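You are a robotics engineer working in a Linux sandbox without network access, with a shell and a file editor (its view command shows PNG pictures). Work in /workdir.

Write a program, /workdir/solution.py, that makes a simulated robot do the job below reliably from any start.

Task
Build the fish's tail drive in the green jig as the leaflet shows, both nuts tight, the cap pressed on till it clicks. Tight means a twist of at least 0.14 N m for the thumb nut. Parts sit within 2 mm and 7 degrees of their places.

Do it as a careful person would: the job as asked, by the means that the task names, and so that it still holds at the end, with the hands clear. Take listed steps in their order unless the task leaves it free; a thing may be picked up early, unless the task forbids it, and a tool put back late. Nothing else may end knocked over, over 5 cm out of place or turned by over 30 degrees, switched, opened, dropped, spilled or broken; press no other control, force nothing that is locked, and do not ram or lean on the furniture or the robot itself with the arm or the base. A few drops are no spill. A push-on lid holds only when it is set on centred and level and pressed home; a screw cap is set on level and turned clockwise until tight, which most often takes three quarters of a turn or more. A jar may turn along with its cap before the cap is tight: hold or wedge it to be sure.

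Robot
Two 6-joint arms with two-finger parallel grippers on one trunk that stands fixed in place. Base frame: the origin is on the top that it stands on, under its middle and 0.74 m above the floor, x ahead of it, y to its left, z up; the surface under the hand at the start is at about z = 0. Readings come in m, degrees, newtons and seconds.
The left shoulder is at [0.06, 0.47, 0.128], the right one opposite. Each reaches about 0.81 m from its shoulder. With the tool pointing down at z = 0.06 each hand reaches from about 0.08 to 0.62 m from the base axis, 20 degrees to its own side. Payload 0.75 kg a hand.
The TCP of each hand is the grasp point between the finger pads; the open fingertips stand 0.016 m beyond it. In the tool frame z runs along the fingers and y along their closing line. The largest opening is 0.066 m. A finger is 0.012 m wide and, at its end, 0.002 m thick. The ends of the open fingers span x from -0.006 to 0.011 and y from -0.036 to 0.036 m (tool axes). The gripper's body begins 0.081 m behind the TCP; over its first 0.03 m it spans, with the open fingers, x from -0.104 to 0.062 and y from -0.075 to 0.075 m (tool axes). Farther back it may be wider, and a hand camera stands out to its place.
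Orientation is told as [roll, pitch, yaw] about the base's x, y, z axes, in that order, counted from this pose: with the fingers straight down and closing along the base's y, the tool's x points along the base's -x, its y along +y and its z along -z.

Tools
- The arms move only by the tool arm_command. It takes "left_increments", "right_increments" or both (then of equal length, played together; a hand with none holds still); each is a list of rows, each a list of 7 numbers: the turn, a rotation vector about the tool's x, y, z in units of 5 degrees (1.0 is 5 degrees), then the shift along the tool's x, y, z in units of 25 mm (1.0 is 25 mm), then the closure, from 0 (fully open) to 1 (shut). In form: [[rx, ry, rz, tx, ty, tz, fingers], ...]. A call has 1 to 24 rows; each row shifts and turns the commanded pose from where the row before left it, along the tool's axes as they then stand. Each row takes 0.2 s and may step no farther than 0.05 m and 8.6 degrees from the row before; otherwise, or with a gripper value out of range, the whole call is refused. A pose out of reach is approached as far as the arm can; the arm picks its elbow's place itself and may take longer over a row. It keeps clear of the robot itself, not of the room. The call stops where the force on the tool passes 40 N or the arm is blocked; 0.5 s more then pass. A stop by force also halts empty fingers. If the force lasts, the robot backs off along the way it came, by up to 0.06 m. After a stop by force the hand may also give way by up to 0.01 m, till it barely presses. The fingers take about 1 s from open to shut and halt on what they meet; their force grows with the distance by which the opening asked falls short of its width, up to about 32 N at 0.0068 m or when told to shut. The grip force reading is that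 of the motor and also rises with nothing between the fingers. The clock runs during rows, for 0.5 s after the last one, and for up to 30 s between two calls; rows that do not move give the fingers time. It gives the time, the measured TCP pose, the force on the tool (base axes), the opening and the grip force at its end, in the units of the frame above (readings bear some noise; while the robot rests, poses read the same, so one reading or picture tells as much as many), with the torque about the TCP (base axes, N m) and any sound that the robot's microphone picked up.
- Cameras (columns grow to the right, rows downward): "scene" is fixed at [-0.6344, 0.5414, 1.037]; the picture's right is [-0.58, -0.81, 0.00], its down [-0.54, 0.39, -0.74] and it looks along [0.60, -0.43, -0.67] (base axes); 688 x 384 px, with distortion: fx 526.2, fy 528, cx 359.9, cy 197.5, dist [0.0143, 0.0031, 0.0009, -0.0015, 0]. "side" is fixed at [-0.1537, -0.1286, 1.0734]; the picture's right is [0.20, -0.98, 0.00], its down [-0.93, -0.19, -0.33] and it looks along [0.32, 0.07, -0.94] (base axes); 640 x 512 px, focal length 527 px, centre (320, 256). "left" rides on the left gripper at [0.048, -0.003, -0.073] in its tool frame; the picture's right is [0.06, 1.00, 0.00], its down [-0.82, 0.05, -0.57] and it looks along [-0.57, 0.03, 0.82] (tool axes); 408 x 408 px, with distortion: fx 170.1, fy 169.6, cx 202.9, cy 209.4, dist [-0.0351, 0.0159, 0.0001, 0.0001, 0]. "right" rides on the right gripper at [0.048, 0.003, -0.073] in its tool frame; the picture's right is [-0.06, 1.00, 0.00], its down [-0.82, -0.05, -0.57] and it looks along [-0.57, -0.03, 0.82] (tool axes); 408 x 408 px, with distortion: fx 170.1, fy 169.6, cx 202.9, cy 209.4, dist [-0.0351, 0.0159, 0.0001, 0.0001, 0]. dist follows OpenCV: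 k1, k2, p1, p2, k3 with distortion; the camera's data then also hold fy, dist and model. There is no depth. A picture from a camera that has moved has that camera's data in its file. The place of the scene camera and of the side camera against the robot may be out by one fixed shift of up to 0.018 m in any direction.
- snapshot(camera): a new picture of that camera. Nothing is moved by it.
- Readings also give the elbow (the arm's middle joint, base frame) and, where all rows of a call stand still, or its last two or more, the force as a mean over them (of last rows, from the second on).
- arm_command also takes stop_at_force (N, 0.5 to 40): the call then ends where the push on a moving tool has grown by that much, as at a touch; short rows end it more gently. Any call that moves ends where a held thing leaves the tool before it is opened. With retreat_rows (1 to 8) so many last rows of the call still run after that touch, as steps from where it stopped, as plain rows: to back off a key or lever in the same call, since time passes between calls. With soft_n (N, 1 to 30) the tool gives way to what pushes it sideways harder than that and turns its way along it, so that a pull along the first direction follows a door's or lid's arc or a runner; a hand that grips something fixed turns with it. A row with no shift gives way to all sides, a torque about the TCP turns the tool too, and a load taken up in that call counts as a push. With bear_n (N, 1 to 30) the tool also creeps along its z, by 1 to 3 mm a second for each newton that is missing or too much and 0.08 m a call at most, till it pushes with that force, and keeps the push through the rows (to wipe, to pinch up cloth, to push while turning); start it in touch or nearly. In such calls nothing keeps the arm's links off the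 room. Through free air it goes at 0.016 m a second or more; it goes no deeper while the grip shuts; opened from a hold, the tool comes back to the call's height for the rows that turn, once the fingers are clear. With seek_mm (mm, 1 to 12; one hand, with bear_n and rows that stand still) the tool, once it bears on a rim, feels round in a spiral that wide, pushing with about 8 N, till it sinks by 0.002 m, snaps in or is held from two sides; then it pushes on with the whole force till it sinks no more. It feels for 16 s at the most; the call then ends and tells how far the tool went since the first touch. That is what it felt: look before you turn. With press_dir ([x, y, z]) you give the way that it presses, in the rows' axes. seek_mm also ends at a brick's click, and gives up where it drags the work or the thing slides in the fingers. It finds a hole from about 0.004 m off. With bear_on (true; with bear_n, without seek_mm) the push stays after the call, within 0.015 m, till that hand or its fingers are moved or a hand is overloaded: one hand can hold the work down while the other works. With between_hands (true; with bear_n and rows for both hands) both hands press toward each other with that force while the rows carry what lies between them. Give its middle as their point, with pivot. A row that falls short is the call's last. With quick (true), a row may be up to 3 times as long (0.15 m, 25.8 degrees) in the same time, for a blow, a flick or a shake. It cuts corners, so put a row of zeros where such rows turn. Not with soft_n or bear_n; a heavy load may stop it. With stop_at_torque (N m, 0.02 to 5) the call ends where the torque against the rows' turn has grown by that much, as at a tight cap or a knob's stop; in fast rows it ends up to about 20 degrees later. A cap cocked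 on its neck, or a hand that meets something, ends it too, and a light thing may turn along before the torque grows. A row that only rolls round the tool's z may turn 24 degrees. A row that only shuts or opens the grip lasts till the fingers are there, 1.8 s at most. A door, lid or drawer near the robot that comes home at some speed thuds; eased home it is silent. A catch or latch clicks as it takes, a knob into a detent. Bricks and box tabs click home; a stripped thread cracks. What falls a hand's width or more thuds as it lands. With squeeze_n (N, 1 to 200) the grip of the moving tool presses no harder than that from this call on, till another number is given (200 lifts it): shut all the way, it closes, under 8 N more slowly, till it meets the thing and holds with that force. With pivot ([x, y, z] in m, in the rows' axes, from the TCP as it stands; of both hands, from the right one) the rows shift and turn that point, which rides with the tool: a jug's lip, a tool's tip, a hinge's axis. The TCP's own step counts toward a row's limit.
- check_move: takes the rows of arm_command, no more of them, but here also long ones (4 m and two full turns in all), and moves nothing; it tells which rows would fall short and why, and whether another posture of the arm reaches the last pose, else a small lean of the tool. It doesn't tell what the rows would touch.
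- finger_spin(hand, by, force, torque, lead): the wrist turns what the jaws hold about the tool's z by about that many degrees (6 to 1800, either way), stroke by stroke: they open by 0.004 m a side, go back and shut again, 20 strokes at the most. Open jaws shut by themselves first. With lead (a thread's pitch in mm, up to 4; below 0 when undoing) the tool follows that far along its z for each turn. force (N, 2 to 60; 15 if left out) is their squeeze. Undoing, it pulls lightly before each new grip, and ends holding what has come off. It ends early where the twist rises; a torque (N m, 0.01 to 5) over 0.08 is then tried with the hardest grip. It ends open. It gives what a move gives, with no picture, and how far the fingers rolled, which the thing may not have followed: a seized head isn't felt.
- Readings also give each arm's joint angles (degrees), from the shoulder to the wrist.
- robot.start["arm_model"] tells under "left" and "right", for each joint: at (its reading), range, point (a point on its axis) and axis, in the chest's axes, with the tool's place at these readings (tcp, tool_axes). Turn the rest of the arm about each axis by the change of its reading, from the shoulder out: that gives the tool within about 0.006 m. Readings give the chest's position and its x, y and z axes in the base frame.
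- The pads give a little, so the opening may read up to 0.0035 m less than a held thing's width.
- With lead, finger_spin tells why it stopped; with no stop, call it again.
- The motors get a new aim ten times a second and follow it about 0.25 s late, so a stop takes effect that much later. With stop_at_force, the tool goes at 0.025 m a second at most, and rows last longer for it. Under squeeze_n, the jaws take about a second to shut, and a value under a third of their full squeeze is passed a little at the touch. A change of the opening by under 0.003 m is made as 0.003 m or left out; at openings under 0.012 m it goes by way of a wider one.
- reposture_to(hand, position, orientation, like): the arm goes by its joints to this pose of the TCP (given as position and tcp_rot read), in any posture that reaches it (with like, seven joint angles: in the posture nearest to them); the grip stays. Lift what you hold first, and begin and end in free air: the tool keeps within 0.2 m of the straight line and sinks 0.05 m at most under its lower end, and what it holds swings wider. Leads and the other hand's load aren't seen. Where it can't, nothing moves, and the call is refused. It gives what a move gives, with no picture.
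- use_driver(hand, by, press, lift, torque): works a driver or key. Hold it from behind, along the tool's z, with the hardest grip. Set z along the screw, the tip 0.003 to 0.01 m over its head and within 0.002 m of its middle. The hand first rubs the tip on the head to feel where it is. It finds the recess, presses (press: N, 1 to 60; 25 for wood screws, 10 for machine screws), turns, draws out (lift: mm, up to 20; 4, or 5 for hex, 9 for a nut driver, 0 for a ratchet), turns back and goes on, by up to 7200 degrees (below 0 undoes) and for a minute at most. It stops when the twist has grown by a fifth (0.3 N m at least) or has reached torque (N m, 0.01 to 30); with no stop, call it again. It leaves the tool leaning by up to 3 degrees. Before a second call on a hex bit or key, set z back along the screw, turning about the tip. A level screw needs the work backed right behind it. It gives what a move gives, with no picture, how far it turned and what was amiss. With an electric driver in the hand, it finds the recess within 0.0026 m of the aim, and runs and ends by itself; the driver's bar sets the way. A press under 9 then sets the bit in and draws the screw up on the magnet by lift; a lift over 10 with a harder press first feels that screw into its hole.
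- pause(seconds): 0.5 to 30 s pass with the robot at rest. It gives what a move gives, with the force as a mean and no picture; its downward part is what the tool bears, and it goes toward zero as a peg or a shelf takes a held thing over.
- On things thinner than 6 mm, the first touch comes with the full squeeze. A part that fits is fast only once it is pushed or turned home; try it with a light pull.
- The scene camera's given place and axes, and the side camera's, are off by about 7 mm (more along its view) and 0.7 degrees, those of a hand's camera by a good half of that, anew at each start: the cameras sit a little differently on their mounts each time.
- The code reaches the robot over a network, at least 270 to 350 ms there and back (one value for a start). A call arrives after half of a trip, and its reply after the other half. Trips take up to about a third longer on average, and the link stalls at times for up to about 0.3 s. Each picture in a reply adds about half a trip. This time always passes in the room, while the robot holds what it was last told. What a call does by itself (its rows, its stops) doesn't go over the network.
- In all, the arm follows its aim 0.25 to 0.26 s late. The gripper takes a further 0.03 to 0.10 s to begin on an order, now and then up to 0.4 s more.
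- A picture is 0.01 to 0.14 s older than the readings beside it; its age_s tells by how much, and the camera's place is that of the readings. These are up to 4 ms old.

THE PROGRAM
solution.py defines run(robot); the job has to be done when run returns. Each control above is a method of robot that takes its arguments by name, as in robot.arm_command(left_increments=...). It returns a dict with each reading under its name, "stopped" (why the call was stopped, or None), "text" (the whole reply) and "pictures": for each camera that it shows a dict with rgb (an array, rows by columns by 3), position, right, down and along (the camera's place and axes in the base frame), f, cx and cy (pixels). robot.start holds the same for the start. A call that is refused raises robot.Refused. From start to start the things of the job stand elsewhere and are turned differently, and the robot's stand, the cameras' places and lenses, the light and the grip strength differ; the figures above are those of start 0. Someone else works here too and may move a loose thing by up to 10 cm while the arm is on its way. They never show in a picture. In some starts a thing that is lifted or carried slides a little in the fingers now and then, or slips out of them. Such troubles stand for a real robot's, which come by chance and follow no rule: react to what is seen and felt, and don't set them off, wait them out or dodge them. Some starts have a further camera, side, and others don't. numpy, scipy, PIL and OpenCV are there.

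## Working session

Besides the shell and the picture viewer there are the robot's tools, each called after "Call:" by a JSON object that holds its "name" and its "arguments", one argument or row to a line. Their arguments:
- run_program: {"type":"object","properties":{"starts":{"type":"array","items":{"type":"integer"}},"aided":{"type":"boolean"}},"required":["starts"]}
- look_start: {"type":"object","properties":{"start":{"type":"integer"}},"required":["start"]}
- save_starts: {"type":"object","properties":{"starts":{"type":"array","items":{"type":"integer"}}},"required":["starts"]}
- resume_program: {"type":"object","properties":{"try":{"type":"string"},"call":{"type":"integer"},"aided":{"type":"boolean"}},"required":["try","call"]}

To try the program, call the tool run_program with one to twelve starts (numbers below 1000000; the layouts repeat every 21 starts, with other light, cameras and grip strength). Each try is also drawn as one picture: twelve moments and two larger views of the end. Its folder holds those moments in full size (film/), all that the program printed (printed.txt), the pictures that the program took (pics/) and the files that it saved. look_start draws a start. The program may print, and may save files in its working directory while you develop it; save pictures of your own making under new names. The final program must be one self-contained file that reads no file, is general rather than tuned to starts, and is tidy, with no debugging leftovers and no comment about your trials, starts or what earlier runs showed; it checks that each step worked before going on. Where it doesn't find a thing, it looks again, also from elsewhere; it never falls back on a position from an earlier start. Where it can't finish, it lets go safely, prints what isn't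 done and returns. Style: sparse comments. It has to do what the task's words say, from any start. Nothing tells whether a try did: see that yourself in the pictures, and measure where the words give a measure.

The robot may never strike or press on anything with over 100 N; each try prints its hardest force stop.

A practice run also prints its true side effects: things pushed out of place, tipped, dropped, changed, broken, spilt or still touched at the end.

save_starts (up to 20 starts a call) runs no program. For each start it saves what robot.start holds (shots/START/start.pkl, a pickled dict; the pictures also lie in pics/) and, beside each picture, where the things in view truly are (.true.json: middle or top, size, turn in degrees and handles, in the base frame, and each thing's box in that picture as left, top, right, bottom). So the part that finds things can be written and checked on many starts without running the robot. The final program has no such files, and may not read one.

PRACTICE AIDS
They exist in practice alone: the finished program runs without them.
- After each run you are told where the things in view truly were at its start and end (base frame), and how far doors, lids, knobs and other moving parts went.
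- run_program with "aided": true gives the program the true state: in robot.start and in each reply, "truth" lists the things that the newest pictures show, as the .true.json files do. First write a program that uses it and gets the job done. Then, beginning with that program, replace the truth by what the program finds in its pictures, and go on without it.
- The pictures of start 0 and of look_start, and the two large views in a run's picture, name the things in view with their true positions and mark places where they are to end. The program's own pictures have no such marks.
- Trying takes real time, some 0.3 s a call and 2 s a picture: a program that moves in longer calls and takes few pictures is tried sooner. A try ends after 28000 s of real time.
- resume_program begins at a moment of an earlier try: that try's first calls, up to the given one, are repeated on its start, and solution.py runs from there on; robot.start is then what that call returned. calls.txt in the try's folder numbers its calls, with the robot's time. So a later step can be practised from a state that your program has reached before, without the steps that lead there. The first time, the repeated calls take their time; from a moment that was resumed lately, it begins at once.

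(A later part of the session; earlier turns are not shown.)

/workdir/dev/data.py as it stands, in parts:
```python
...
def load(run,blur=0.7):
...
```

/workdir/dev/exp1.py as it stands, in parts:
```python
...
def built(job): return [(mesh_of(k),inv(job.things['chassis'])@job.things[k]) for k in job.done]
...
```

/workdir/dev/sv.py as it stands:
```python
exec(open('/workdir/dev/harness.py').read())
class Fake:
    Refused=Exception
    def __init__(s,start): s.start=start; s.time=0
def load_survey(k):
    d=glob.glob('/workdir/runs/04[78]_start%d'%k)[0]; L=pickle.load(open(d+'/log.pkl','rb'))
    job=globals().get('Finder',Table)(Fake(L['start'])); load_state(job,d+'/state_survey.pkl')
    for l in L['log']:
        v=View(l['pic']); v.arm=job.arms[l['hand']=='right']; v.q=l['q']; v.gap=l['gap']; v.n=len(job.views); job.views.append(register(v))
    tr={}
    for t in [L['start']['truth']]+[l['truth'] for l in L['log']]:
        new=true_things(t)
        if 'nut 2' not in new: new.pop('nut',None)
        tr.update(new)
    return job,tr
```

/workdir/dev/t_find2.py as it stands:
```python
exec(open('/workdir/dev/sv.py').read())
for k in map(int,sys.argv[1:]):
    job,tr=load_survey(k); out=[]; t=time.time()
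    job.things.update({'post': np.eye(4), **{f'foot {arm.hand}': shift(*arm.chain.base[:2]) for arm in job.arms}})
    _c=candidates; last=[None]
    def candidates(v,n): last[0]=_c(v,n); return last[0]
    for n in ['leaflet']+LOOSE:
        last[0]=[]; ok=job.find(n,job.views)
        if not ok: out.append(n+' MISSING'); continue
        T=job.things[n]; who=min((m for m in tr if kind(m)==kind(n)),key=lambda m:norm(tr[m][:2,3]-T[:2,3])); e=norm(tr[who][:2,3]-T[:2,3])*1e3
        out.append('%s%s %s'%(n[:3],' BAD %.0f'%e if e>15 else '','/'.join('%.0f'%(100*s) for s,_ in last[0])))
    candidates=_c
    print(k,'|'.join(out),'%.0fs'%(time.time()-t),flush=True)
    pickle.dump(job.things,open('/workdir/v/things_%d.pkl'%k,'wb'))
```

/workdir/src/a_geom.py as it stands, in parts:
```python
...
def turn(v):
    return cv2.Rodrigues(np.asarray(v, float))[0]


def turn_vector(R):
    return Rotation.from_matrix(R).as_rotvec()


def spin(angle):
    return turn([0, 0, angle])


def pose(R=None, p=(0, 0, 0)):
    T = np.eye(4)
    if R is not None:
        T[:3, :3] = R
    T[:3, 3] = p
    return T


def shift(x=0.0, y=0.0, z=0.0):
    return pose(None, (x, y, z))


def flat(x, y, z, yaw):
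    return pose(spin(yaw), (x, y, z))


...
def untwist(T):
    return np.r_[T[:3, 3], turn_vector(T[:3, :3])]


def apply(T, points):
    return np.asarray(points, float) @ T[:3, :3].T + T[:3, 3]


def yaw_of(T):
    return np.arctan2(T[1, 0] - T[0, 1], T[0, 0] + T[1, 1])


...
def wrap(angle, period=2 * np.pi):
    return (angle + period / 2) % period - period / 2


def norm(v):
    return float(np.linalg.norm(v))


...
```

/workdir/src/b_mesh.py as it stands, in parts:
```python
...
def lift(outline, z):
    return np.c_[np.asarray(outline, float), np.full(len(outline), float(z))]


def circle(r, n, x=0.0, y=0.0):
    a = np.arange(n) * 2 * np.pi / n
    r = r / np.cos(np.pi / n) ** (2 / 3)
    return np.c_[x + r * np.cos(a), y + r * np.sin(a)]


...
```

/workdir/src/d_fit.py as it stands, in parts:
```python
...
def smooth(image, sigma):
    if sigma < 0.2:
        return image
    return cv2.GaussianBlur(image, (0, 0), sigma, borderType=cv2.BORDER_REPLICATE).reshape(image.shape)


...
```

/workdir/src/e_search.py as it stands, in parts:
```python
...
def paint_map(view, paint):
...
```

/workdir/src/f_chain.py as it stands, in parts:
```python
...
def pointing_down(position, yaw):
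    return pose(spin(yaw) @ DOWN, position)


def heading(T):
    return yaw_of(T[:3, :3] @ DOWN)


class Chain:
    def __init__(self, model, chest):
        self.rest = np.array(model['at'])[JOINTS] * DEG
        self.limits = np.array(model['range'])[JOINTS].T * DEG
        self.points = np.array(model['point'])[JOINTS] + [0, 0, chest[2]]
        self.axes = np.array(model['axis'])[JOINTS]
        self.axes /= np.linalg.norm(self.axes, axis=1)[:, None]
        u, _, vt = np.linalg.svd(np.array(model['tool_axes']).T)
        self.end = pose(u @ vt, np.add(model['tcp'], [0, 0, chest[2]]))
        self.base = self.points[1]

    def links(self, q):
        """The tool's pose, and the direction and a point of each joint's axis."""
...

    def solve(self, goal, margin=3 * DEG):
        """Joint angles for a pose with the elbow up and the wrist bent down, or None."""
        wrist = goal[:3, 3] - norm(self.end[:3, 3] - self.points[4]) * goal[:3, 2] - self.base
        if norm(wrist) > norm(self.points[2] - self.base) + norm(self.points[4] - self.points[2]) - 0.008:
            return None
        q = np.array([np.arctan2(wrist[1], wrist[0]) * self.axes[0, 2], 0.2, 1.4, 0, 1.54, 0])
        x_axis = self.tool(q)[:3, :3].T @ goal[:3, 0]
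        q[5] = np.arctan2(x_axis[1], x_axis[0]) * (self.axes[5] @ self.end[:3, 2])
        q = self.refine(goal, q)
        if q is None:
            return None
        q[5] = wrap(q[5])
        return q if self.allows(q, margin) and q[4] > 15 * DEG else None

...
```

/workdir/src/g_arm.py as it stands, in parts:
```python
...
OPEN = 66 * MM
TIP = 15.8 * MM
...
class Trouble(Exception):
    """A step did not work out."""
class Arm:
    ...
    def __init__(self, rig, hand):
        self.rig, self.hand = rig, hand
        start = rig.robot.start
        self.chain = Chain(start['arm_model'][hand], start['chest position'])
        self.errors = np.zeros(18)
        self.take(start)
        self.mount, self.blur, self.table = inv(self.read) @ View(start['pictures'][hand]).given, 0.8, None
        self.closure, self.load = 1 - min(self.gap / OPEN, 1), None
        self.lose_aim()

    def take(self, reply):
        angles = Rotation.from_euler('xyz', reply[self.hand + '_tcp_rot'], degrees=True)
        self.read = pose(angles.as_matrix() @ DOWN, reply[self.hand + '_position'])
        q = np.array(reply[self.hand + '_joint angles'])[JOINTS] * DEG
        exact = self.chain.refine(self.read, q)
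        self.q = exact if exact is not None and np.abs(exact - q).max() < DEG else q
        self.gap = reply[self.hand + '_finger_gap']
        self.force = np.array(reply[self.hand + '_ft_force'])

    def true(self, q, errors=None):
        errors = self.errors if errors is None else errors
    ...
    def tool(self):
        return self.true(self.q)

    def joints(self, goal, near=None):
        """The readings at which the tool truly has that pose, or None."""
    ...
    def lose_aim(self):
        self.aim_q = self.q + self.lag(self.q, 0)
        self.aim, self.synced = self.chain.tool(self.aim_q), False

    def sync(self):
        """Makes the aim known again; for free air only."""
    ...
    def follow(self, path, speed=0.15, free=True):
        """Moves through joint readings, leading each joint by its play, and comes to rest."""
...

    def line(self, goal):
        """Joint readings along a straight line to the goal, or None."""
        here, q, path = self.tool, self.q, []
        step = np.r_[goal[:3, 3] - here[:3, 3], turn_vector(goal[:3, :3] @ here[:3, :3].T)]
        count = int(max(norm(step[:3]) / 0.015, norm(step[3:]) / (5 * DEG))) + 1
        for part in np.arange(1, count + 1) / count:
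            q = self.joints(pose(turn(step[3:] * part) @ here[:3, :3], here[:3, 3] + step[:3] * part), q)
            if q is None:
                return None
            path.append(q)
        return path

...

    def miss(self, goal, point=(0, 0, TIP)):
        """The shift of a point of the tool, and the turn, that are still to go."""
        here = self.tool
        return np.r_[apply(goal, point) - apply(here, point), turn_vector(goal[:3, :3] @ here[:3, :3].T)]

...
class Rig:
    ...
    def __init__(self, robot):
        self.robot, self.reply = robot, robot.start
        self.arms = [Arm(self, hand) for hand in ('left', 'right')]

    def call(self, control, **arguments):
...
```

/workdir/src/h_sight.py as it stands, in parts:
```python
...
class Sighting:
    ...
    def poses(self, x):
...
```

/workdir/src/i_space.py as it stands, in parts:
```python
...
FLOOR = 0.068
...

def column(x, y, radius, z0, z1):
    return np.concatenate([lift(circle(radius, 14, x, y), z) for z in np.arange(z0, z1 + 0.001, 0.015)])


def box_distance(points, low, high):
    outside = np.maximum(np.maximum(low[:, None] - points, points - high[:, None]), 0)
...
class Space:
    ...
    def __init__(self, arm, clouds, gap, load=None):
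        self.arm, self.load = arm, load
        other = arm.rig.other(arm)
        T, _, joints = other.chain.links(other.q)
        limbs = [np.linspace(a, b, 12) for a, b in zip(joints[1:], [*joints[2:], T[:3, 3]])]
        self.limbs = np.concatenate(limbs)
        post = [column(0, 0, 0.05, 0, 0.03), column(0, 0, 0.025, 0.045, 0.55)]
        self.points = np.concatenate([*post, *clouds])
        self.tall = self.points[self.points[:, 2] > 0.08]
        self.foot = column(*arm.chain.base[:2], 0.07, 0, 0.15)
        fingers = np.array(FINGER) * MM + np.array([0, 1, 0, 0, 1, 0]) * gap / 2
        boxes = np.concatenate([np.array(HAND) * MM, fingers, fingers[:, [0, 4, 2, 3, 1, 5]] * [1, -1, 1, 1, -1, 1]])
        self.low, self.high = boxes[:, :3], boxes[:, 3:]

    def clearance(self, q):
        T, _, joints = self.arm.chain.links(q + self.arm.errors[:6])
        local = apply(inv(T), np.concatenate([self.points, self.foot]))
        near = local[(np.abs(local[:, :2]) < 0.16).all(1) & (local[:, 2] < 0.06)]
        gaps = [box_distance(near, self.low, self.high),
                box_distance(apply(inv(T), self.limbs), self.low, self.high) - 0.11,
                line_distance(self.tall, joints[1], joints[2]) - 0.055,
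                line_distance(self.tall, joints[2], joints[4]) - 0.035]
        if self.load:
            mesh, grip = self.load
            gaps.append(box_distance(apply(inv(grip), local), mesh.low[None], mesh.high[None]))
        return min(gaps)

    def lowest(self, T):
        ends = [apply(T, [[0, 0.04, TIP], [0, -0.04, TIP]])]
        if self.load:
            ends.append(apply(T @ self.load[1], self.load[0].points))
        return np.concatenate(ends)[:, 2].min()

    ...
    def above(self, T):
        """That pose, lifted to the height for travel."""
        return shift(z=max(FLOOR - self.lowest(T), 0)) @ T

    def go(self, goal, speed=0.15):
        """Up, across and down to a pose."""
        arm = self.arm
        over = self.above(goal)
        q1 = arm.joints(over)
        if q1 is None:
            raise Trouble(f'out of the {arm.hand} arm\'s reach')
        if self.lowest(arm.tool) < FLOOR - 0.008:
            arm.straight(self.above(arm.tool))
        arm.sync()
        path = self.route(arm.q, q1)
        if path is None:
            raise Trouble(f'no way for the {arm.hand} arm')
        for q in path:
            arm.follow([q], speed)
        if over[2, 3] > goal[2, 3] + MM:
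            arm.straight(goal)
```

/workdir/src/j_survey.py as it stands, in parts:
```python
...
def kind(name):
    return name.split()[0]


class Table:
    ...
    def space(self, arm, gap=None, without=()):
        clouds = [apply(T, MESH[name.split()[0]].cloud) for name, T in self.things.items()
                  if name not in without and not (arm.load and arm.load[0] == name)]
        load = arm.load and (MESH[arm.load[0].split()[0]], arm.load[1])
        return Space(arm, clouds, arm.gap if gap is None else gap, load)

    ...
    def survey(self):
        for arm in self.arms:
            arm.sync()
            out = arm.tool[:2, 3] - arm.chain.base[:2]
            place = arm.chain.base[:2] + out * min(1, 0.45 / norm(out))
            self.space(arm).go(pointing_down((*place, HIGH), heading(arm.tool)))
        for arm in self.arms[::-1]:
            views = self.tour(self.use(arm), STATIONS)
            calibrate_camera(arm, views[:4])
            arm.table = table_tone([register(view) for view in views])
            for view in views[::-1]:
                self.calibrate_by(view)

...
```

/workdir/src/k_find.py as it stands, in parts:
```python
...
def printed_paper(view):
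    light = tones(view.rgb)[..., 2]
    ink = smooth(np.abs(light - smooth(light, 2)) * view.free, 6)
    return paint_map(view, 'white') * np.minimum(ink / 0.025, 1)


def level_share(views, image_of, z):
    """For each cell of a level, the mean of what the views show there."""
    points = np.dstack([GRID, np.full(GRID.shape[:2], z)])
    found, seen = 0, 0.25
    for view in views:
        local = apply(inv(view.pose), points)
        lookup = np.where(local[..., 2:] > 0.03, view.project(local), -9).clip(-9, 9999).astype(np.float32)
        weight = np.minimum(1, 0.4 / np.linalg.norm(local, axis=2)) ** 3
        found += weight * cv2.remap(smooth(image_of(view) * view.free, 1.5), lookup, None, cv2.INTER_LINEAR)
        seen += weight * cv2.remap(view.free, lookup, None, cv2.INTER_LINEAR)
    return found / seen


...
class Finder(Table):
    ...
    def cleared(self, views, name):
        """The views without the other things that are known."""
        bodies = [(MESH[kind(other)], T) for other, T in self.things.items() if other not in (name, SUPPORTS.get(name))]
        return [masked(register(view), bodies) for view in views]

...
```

View /workdir/v/a.png

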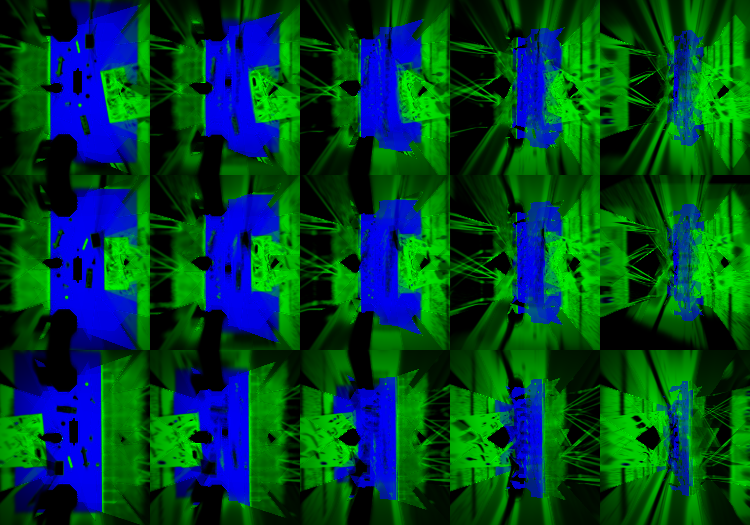

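```bash
cd /workdir; export OMP_NUM_THREADS=1 OPENBLAS_NUM_THREADS=1
cat > dev/v3.py <<'E'
exec(open('/workdir/dev/sv.py').read())
job,tr=load_survey(118)
job.things.update({'post': np.eye(4), **{f'foot {arm.hand}': shift(*arm.chain.base[:2]) for arm in job.arms}})
vs=job.cleared(job.views,'leaflet')
for z in (0,.01,.05,.1,.16,.22):
    a=level_share(vs,lambda v:paint_map(v,'table'),z); b=level_share(vs,printed_paper,z); print(z,a.min(),a.max(),b.min(),b.max(),np.unravel_index(b.argmax(),b.shape))
for v in vs: print(v.free.min(),v.free.max(),v.rgb.min(),np.isnan(printed_paper(v)).any(),end='|')
E
python dev/v3.py
```

```text
0 0.0 7.400210896481327 0.0 1.0943519902334131 (np.int64(40), np.int64(48))
0.01 0.0 6.93801291067784 0.0 1.2920666192747214 (np.int64(92), np.int64(50))
0.05 0.0 3.8495312944176954 0.0 1.2236676745944552 (np.int64(82), np.int64(54))
0.1 0.0 1.184077262878418 0.0 1.1229397591762895 (np.int64(104), np.int64(110))
0.16 0.0 1.1666215896606444 0.0 1.5035817623138428 (np.int64(96), np.int64(121))
0.22 0.0 1.28108346076624 0.0 1.6354495286941528 (np.int64(81), np.int64(41))
0.0 1.0 -21.812109 False|0.0 1.0 -9.40303 False|0.0 1.0 -11.826096 False|0.0 1.0 -10.112978 False|0.0 1.0 -6.786838 False|0.0 1.0 -28.090178 False|0.0 1.0 -1.7511885 False|0.0 1.0 -2.828112 False|0.0 1.0 -2.2046516 False|0.0 1.0 -2.6024892 False|0.0 1.0 -1.0046957 False|0.0 1.0 -6.3857713 False|
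```

```bash
cd /workdir; export OMP_NUM_THREADS=1 OPENBLAS_NUM_THREADS=1
python - <<'E'
s=open('/workdir/src/k_find.py').read()
s=s.replace("""        found += weight * cv2.remap(smooth(image_of(view) * view.free, 1.5), lookup, None, cv2.INTER_LINEAR)
""","""        found += weight * cv2.remap(smooth(image_of(view), 1.5) * view.free, lookup, None, cv2.INTER_LINEAR)
""")
open('/workdir/src/k_find.py','w').write(s)
E
python dev/t_find2.py $(seq 105 115) > /tmp/a.txt & python dev/t_find2.py $(seq 116 125) > /tmp/b.txt; wait; cat /tmp/a.txt /tmp/b.txt | grep -E "BAD|MISS"; wc -l /tmp/a.txt /tmp/b.txt
```

```text
120 lea |fin BAD 40 |cha 75|bri 71/53|arm 82|mid 55|cro 78|sec 82|mot 64/63|cap 79|nut 66/48/32/27|nut 48/32/27 19s
  11 /tmp/a.txt
  10 /tmp/b.txt
  21 total
```

```bash
cd /workdir; export OMP_NUM_THREADS=1 OPENBLAS_NUM_THREADS=1
python - <<'E'
s=open('/workdir/src/i_space.py').read()
s=s.replace('''def column(x, y, radius, z0, z1):
    return np.concatenate([lift(circle(radius, 14, x, y), z) for z in np.arange(z0, z1 + 0.001, 0.015)])


''','')
s=s.replace('''        post = [column(0, 0, 0.05, 0, 0.03), column(0, 0, 0.025, 0.045, 0.55)]
        self.points = np.concatenate([*post, *clouds])
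        self.tall = self.points[self.points[:, 2] > 0.08]
        self.foot = column(*arm.chain.base[:2], 0.07, 0, 0.15)
''','''        self.points = np.concatenate(clouds)
        off_base = np.linalg.norm(self.points[:, :2] - arm.chain.base[:2], axis=1) > 0.08
        self.tall = self.points[(self.points[:, 2] > 0.08) & off_base]
''')
s=s.replace("local = apply(inv(T), np.concatenate([self.points, self.foot]))","local = apply(inv(T), self.points)")
s=s.replace('''        return shift(z=max(FLOOR - self.lowest(T), 0)) @ T
''','''        options = [shift(z=max(FLOOR - self.lowest(T), 0) + rise) @ T for rise in np.arange(0, 0.1, 0.01)]
        readings = [self.arm.joints(option) for option in options]
        gaps = np.array([-1 if q is None else min(self.clearance(q), 0.022) for q in readings])
        return options[np.argmax(gaps > gaps.max() - 0.002)]

    def rise(self):
        arm = self.arm
        over = self.above(arm.tool)
        if over[2, 3] > arm.tool[2, 3] + 0.008:
            arm.straight(over)
        arm.sync()
''')
s=s.replace('''        if self.lowest(arm.tool) < FLOOR - 0.008:
            arm.straight(self.above(arm.tool))
        arm.sync()
''','''        self.rise()
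''')
open('/workdir/src/i_space.py','w').write(s)

s=open('/workdir/src/g_arm.py').read()
a=s.index("    def line(self, goal):"); b=s.index("    def miss(self")
s=s[:a]+'''    def through(self, goals, speed=0.06, free=True):
        """Moves in straight lines through the poses."""
        here, q, path = self.tool, self.q, []
        for goal in goals:
            step = np.r_[goal[:3, 3] - here[:3, 3], turn_vector(goal[:3, :3] @ here[:3, :3].T)]
            count = int(max(norm(step[:3]) / 0.015, norm(step[3:]) / (5 * DEG))) + 1
            for part in np.arange(1, count + 1) / count:
                q = self.joints(pose(turn(step[3:] * part) @ here[:3, :3], here[:3, 3] + step[:3] * part), q)
                if q is None:
                    raise Trouble(f'out of the {self.hand} arm\\'s reach')
                path.append(q)
            here = goal
        self.follow(path, speed, free)

    def straight(self, goal, speed=0.06, free=True):
        self.through([goal], speed, free)

    def roll(self, angle, step, **options):
        """Turns the wrist alone; tells whether it got there."""
        count = int(np.ceil(abs(angle) / step))
        rows = [[0, 0, float(angle / count / (5 * DEG)), 0, 0, 0, self.closure]] * count
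        if self.rig.call('arm_command', **{self.hand + '_increments': rows}, **options)['stopped']:
            self.lose_aim()
            return False
        self.aim_q = self.aim_q + [0, 0, 0, 0, 0, angle]
        self.aim = self.chain.tool(self.aim_q)
        return True

    def feel(self, **options):
        """Leaves it to the robot to press straight down."""
        way = (-self.read[2, :3]).tolist()
        self.rig.call('arm_command', **{self.hand + '_increments': [[0] * 6 + [self.closure]] * 3}, press_dir=way, **options)
        self.lose_aim()

'''+s[b:]
s=s.replace('''        self.force = np.array(reply[self.hand + '_ft_force'])
''','''        self.force = np.array(reply[self.hand + '_ft_force'])
        self.twist = reply[self.hand + '_moment'][2]
''')
s=s.replace('''        self.robot, self.reply = robot, robot.start
''','''        self.robot, self.reply, self.heard = robot, robot.start, ''
''')
s=s.replace('''        for arm in self.arms:
            arm.take(self.reply)
''','''        for arm in self.arms:
            arm.take(self.reply)
        self.heard += str(self.reply.get('heard') or '')
''')
open('/workdir/src/g_arm.py','w').write(s)

s=open('/workdir/src/f_chain.py').read()
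s=s.replace('''        self.base = self.points[1]
''','''        self.base = self.points[1]
        self.span = norm(self.points[2] - self.base) + norm(self.points[4] - self.points[2])
''')
s=s.replace('''    def solve(self, goal, margin=3 * DEG):''','''    def wrist(self, T):
        """Where the wrist is, from the shoulder, for a pose of the tool."""
        return T[:3, 3] - norm(self.end[:3, 3] - self.points[4]) * T[:3, 2] - self.base

    def solve(self, goal, margin=3 * DEG):''')
s=s.replace('''        wrist = goal[:3, 3] - norm(self.end[:3, 3] - self.points[4]) * goal[:3, 2] - self.base
        if norm(wrist) > norm(self.points[2] - self.base) + norm(self.points[4] - self.points[2]) - 0.008:''','''        wrist = self.wrist(goal)
        if norm(wrist) > self.span - 0.008:''')
open('/workdir/src/f_chain.py','w').write(s)

s=open('/workdir/src/j_survey.py').read()
s=s.replace("MESH[name.split()[0]]","MESH[kind(name)]").replace("MESH[arm.load[0].split()[0]]","MESH[kind(arm.load[0])]")
open('/workdir/src/j_survey.py','w').write(s)
E
cat > src/l_plan.py <<'E'


# ---------------------------------------------------------------- grasps

PAD = 3.4 * MM


class Part:
    """How a part is held and where it goes, in mm and degrees.

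    seat: x, y, z, turn in the chassis; tips: x, z of the fingertips in the part; entry: height over the seat at which
    it begins to slide on; over: how far something else reaches past that; ends: half its length, if it has to enter
    at both ends; alike: the turn that leaves it the same; jaws: how far they may be turned from across the chassis.
    """

    def __init__(self, seat, tips, width, entry, over=0, ends=0, alike=360, flats=True, jaws=90, teeth=0, pad=PAD):
        self.seat = flat(*np.array(seat[:3]) * MM, seat[3] * DEG)
        self.tips = np.array([tips[0], 0, tips[1]]) * MM
        self.width, self.entry, self.over, self.ends = np.array([width, entry, over, ends]) * MM
        self.alike, self.flats, self.jaws, self.teeth, self.pad = alike * DEG, flats, jaws * DEG, teeth, pad

    def hold(self, yaw, lean):
        """The tool's pose in the part."""
        tips = self.tips + 5 * MM * abs(np.sin(lean)) * UP
        return pose(spin(yaw) @ DOWN @ turn([0, lean, 0]), tips) @ shift(-self.pad, 0, -TIP)


PARTS = {
    'chassis': Part((0, 0, 0, 0), (0, 2), 52, 5.5, ends=75),
    'crown': Part((-12.5, 0, 4, 0), (0, 5.8), 10.5, 12.2, alike=15, flats=False, jaws=35, teeth=28),
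    'motor': Part((-40.9, 0, 4, 0), (-4.9, 3), 20, 7.7, ends=15),
    'middle': Part((7.5, 0, 11.7, 0), (0, 5.8), 10.5, 12, alike=15, flats=False, jaws=35, teeth=32),
    'sector': Part((34.5, 0, 19.3, 0), (0, 7), 12.6, 9.4, flats=False),
    'bridge': Part((0, 0, 28.9, 0), (0, 0), 24, 18, over=6, ends=71),
    'nut 1': Part((-71.1, 0, 40.8, 0), (0, 5), 21, 6.1, alike=15, flats=False, pad=0),
    'nut 2': Part((71.1, 0, 40.8, 0), (0, 5), 21, 6.1, alike=15, flats=False, pad=0),
    'arm': Part((34.5, 0, 37, 90), (0, 1.5), 16, 6.7, over=9, alike=180),
    'cap': Part((34.5, 0, 47, 0), (0, 4), 14, 6, alike=15, flats=False),
    'fin': Part((34.5, 0, 45.5, 90), (0, 88), 3, 14, ends=37, alike=180),
}


def strain(space, T):
    """How awkward that pose is for the arm; infinite where it will not do."""
    chain = space.arm.chain
    wrist = chain.wrist(T)
    slack, out = chain.span - norm(wrist), norm(wrist[:2])
    q = space.arm.joints(T) if slack > 0.012 and out > 0.155 else None
    higher = None if q is None else space.arm.joints(shift(z=0.05) @ T, q)
    if higher is None or abs(q[5]) > 160 * DEG or chain.span - norm(wrist + 0.07 * UP) < 0.009:
        return np.inf
    clearance = min(space.clearance(q), space.clearance(higher), space.clearance((q + higher) / 2))
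    if clearance < 0.003:
        return np.inf
    return (3 * max(1 - clearance / 0.02, 0) ** 2 + 3 * max(1 - slack / 0.07, 0) ** 2 + 3 * max(1 - (out - 0.155) / 0.04, 0)
            + 0.05 * q[5] ** 2 + 0.5 * out)


class Planner(Finder):
    """Chooses the arm and the grasp for each part."""

    def __init__(self, robot):
        super().__init__(robot)
        self.built, self.spoilt = {}, []

    def nest(self, jig):
        """The chassis's place in the jig, with its motor end on the left of someone who reads the leaflet."""
        ahead = self.things['leaflet'][:3, 3] - jig[:3, 3] if 'leaflet' in self.things else np.array([1.0, 0, 0])
        return jig @ flat(0, 0, 0.01, np.pi * (jig[:3, 0] @ np.cross(UP, ahead) > 0))

    def seat(self, name):
        return (self.things['chassis'] if self.built else self.nest(self.things['jig'])) @ PARTS[name].seat

    def work_space(self, arm, name):
        space = self.space(arm, PARTS[name].width + 0.012, ['jig', name, *self.built])
        space.load = None
        return space

    def seating(self, space, name, hold):
        """Strain and turn of the easiest way to set a part, held so, on its seat."""
        part, seat, options = PARTS[name], self.seat(name), [(np.inf, 0.0)]
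        for yaw in np.arange(0, 359 * DEG, part.alike):
            T = seat @ flat(0, 0, 0, yaw) @ hold
            if abs(wrap(heading(T) - yaw_of(seat), np.pi)) <= part.jaws + 1e-6:
                options.append((strain(space, T), yaw))
        return min(options)

    def opening(self, name):
        return min(max(PARTS[name].width + 0.02, 0.03), OPEN)

    def grasps(self, arm, name, lean):
        part, T = PARTS[name], self.things[name]
        here = self.space(arm, self.opening(name), [name, SUPPORTS.get(name)])
        there, seating = self.work_space(arm, name), None
        for yaw in np.arange(0, 359, 180 if part.flats else 15) * DEG:
            hold = part.hold(yaw, lean)
            tried = sum(other is arm and norm(untwist(inv(bad) @ T @ hold) * [9, 9, 9, 1, 1, 1]) < 0.15
                        for other, bad in self.spoilt)
            cost = strain(here, T @ hold) + 2 * tried + (lean / (20 * DEG)) ** 2
            if cost < np.inf:
                if seating is None or part.alike > 90 * DEG:
                    seating = self.seating(there, name, hold)[0]
                yield cost + seating, arm, yaw, lean

    def plan(self, name):
        """Cost, arm, turn and lean of the best grasp."""
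        options = [(np.inf, None, 0.0, 0.0)]
        for lean in np.array([0, 8, 16, 24, 32]) * DEG:
            if min(option[0] for option in options) > 0.5 + (lean / (20 * DEG)) ** 2:
                options += [grasp for arm in self.arms for way in {lean, -lean} for grasp in self.grasps(arm, name, way)]
        return min(options, key=lambda option: option[0])
E
cat > dev/t_plan.py <<'E'
exec(open('/workdir/dev/sv.py').read().replace("'Finder'","'Planner'"))
for k in map(int,sys.argv[1:]):
    job,tr=load_survey(k); out=[]; t=time.time(); job.built={}; job.spoilt=[]
    job.things=pickle.load(open('/workdir/v/things_%d.pkl'%k,'rb'))
    for n in ('chassis','bridge'): job.things[n]=tr[n]
    for a in job.arms: a.chain.span=Chain(job.rig.robot.start['arm_model'][a.hand],[0,0,.128]).span
    for n in PARTS:
        for a in job.arms: a.q=a.joints(pointing_down(a.chain.base+[.2,0,.13],0))
        if n=='nut 1':
            c=job.plan('nut 1')[0]+job.plan('nut 2')[0]; job.things['nut 1'],job.things['nut 2']=job.things['nut 2'],job.things['nut 1']
            if job.plan('nut 1')[0]+job.plan('nut 2')[0]>c: job.things['nut 1'],job.things['nut 2']=job.things['nut 2'],job.things['nut 1']
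        c,a,y,l=job.plan(n); out.append('%s %.1f%s%s'%(n[:3],c,a.hand[0].upper() if a else '!!!','%+.0f'%(l/DEG) if l else ''))
        job.things[n]=job.seat(n); job.built[n]=PARTS[n].seat
    print(k,k%21,'jig',job.things['jig'][:2,3],'|'.join(out),'%.0fs'%(time.time()-t),flush=True)
E
python dev/t_plan.py $(seq 105 115) > /tmp/a.txt & python dev/t_plan.py $(seq 116 125) > /tmp/b.txt; wait; cat /tmp/a.txt /tmp/b.txt
```

```text
105 0 jig [ 0.17 -0.05] cha 0.5L|cro 0.5L|mot 0.8L|mid 0.6L|sec 0.9R+8|bri 0.3R|nut 0.5R|nut 0.4R|arm 2.8R-8|cap 2.1R+24|fin 0.5R 11s
106 1 jig [0.17 0.05] cha 1.3L+8|cro 0.4L|mot 0.5L|mid 0.4L|sec 0.5L|bri 0.5R|nut 0.5L|nut 1.0R+16|arm 0.7R|cap 0.5R|fin 0.6R 9s
107 2 jig [ 0.16 -0.05] cha 0.7L|cro 0.7L|mot 0.4L|mid 0.6L|sec 0.6R|bri 0.4R|nut 0.5R|nut 1.2R+16|arm 0.8R-8|cap 1.4R+16|fin 0.4R 23s
108 3 jig [0.17 0.  ] cha 0.4L|cro 0.4L|mot 0.4L|mid 0.5L|sec 1.1L+16|bri 0.4R|nut 0.7R-8|nut 0.4R|arm 0.5R|cap 1.5R+16|fin 0.6R+8 18s
109 4 jig [0.17 0.05] cha 0.4L|cro 0.4L|mot 0.5L|mid 0.5L+8|sec 0.7L-8|bri 0.5R|nut 0.4L|nut 0.4R|arm 0.6R|cap 1.6R+16|fin 0.6R 9s
110 5 jig [0.16 0.05] cha 1.6R-8|cro 0.4L|mot 2.0L+24|mid 1.0L+16|sec 0.7L-8|bri 0.6R-8|nut 0.9L+8|nut 0.6R+8|arm 0.8R+8|cap 0.6R+8|fin 0.6R 8s
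111 6 jig [0.16 0.05] cha 0.4L|cro 0.4L|mot 2.1L+24|mid 0.4L|sec 0.7L|bri 0.6R|nut 1.5R-16|nut 0.4R|arm 0.6R+8|cap 0.4R|fin 0.5R 22s
112 7 jig [ 0.16 -0.05] cha 2.2L+24|cro 0.6L|mot 0.4L|mid 0.8L-8|sec 0.7L-8|bri 0.3R|nut 0.5R|nut 0.3R|arm 1.0R|cap 0.3R|fin 0.6R 18s
113 8 jig [ 0.13 -0.05] cha 0.8R-8|cro 0.3R|mot 0.6R|mid 0.4R|sec 1.0R+16|bri 0.5L|nut 2.4L+16|nut 0.4L|arm 0.5R|cap 0.4L|fin 0.5L 24s
114 9 jig [0.11 0.05] cha 1.9L+8|cro 0.3L|mot 0.4L|mid 0.5L+8|sec 0.4L|bri 0.5R|nut 1.3R-16|nut 0.5R|arm 0.7R|cap 0.8R+8|fin 0.6R 11s
115 10 jig [ 0.17 -0.  ] cha 0.5L|cro 0.4L|mot 0.6R|mid 0.8L+8|sec 0.5R|bri 0.4R|nut 0.6R-8|nut 1.8R+16|arm 0.5R|cap 1.1R+16|fin 0.5R 7s
116 11 jig [ 0.17 -0.05] cha 0.5L|cro 0.4L|mot 1.8L+16|mid 0.6L-8|sec 1.1L-8|bri 0.3R|nut 0.8R+8|nut 1.0R+16|arm 0.8R-8|cap 0.4R|fin 0.4R 10s
117 12 jig [ 0.14 -0.05] cha 0.5R|cro 0.5R+8|mot 0.3R|mid 0.4R|sec 0.5R+8|bri 0.5L|nut 0.4R|nut 0.4L|arm 3.6L+24|cap 2.3L|fin 0.5L 19s
118 13 jig [ 0.17 -0.05] cha 0.5L|cro 0.4L|mot 0.6L|mid 0.6L-8|sec 0.5R|bri 0.4R|nut 0.4R|nut 0.5R+8|arm 2.3R|cap 0.4R|fin 0.5R 9s
119 14 jig [ 0.17 -0.05] cha 0.6L|cro 0.5R|mot 0.6L|mid 0.9L|sec 0.7L-8|bri 0.3R|nut 0.6L|nut 0.5R+8|arm 0.5R|cap 0.3R|fin 0.5R 13s
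120 15 jig [ 0.17 -0.05] cha 1.7L+8|cro 0.4L|mot 1.8R-8|mid 0.6L-8|sec 0.6R|bri 0.3R|nut 0.4R|nut 0.3R|arm 0.9R-8|cap 0.4R|fin 0.5R 11s
121 16 jig [ 0.16 -0.05] cha 0.7L|cro 0.5R|mot 1.4R|mid 0.6L|sec 0.9L-8|bri 0.3R|nut 0.5R|nut 3.8R+24|arm 0.5R|cap 0.6R+8|fin 0.4R 21s
122 17 jig [ 0.16 -0.05] cha 0.4L|cro 0.5L|mot 0.8L|mid 0.5L|sec 0.9L-8|bri 0.4R|nut 0.4R|nut 0.5R+8|arm 5.2R+8|cap 0.5R|fin 0.5R 14s
123 18 jig [0.16 0.  ] cha 0.5L|cro 0.6L|mot 0.4L|mid 0.4L|sec 0.6R|bri 0.4R|nut 0.4L|nut 0.5R|arm 0.5R|cap 0.3R|fin 0.5R 14s
124 19 jig [ 0.16 -0.05] cha 0.6L|cro 0.5R|mot 0.9L-8|mid 0.6L|sec 0.7R|bri 0.4R|nut 0.5R|nut 0.7R-8|arm 0.6R|cap 0.4R|fin 0.5R 20s
125 20 jig [0.17 0.05] cha 2.2L|cro 0.3L|mot 0.5L|mid 0.7L-8|sec 0.5R|bri 0.5R|nut 0.8L+8|nut 1.0R+16|arm 0.8R+8|cap 0.4R|fin 0.7R 23s
```

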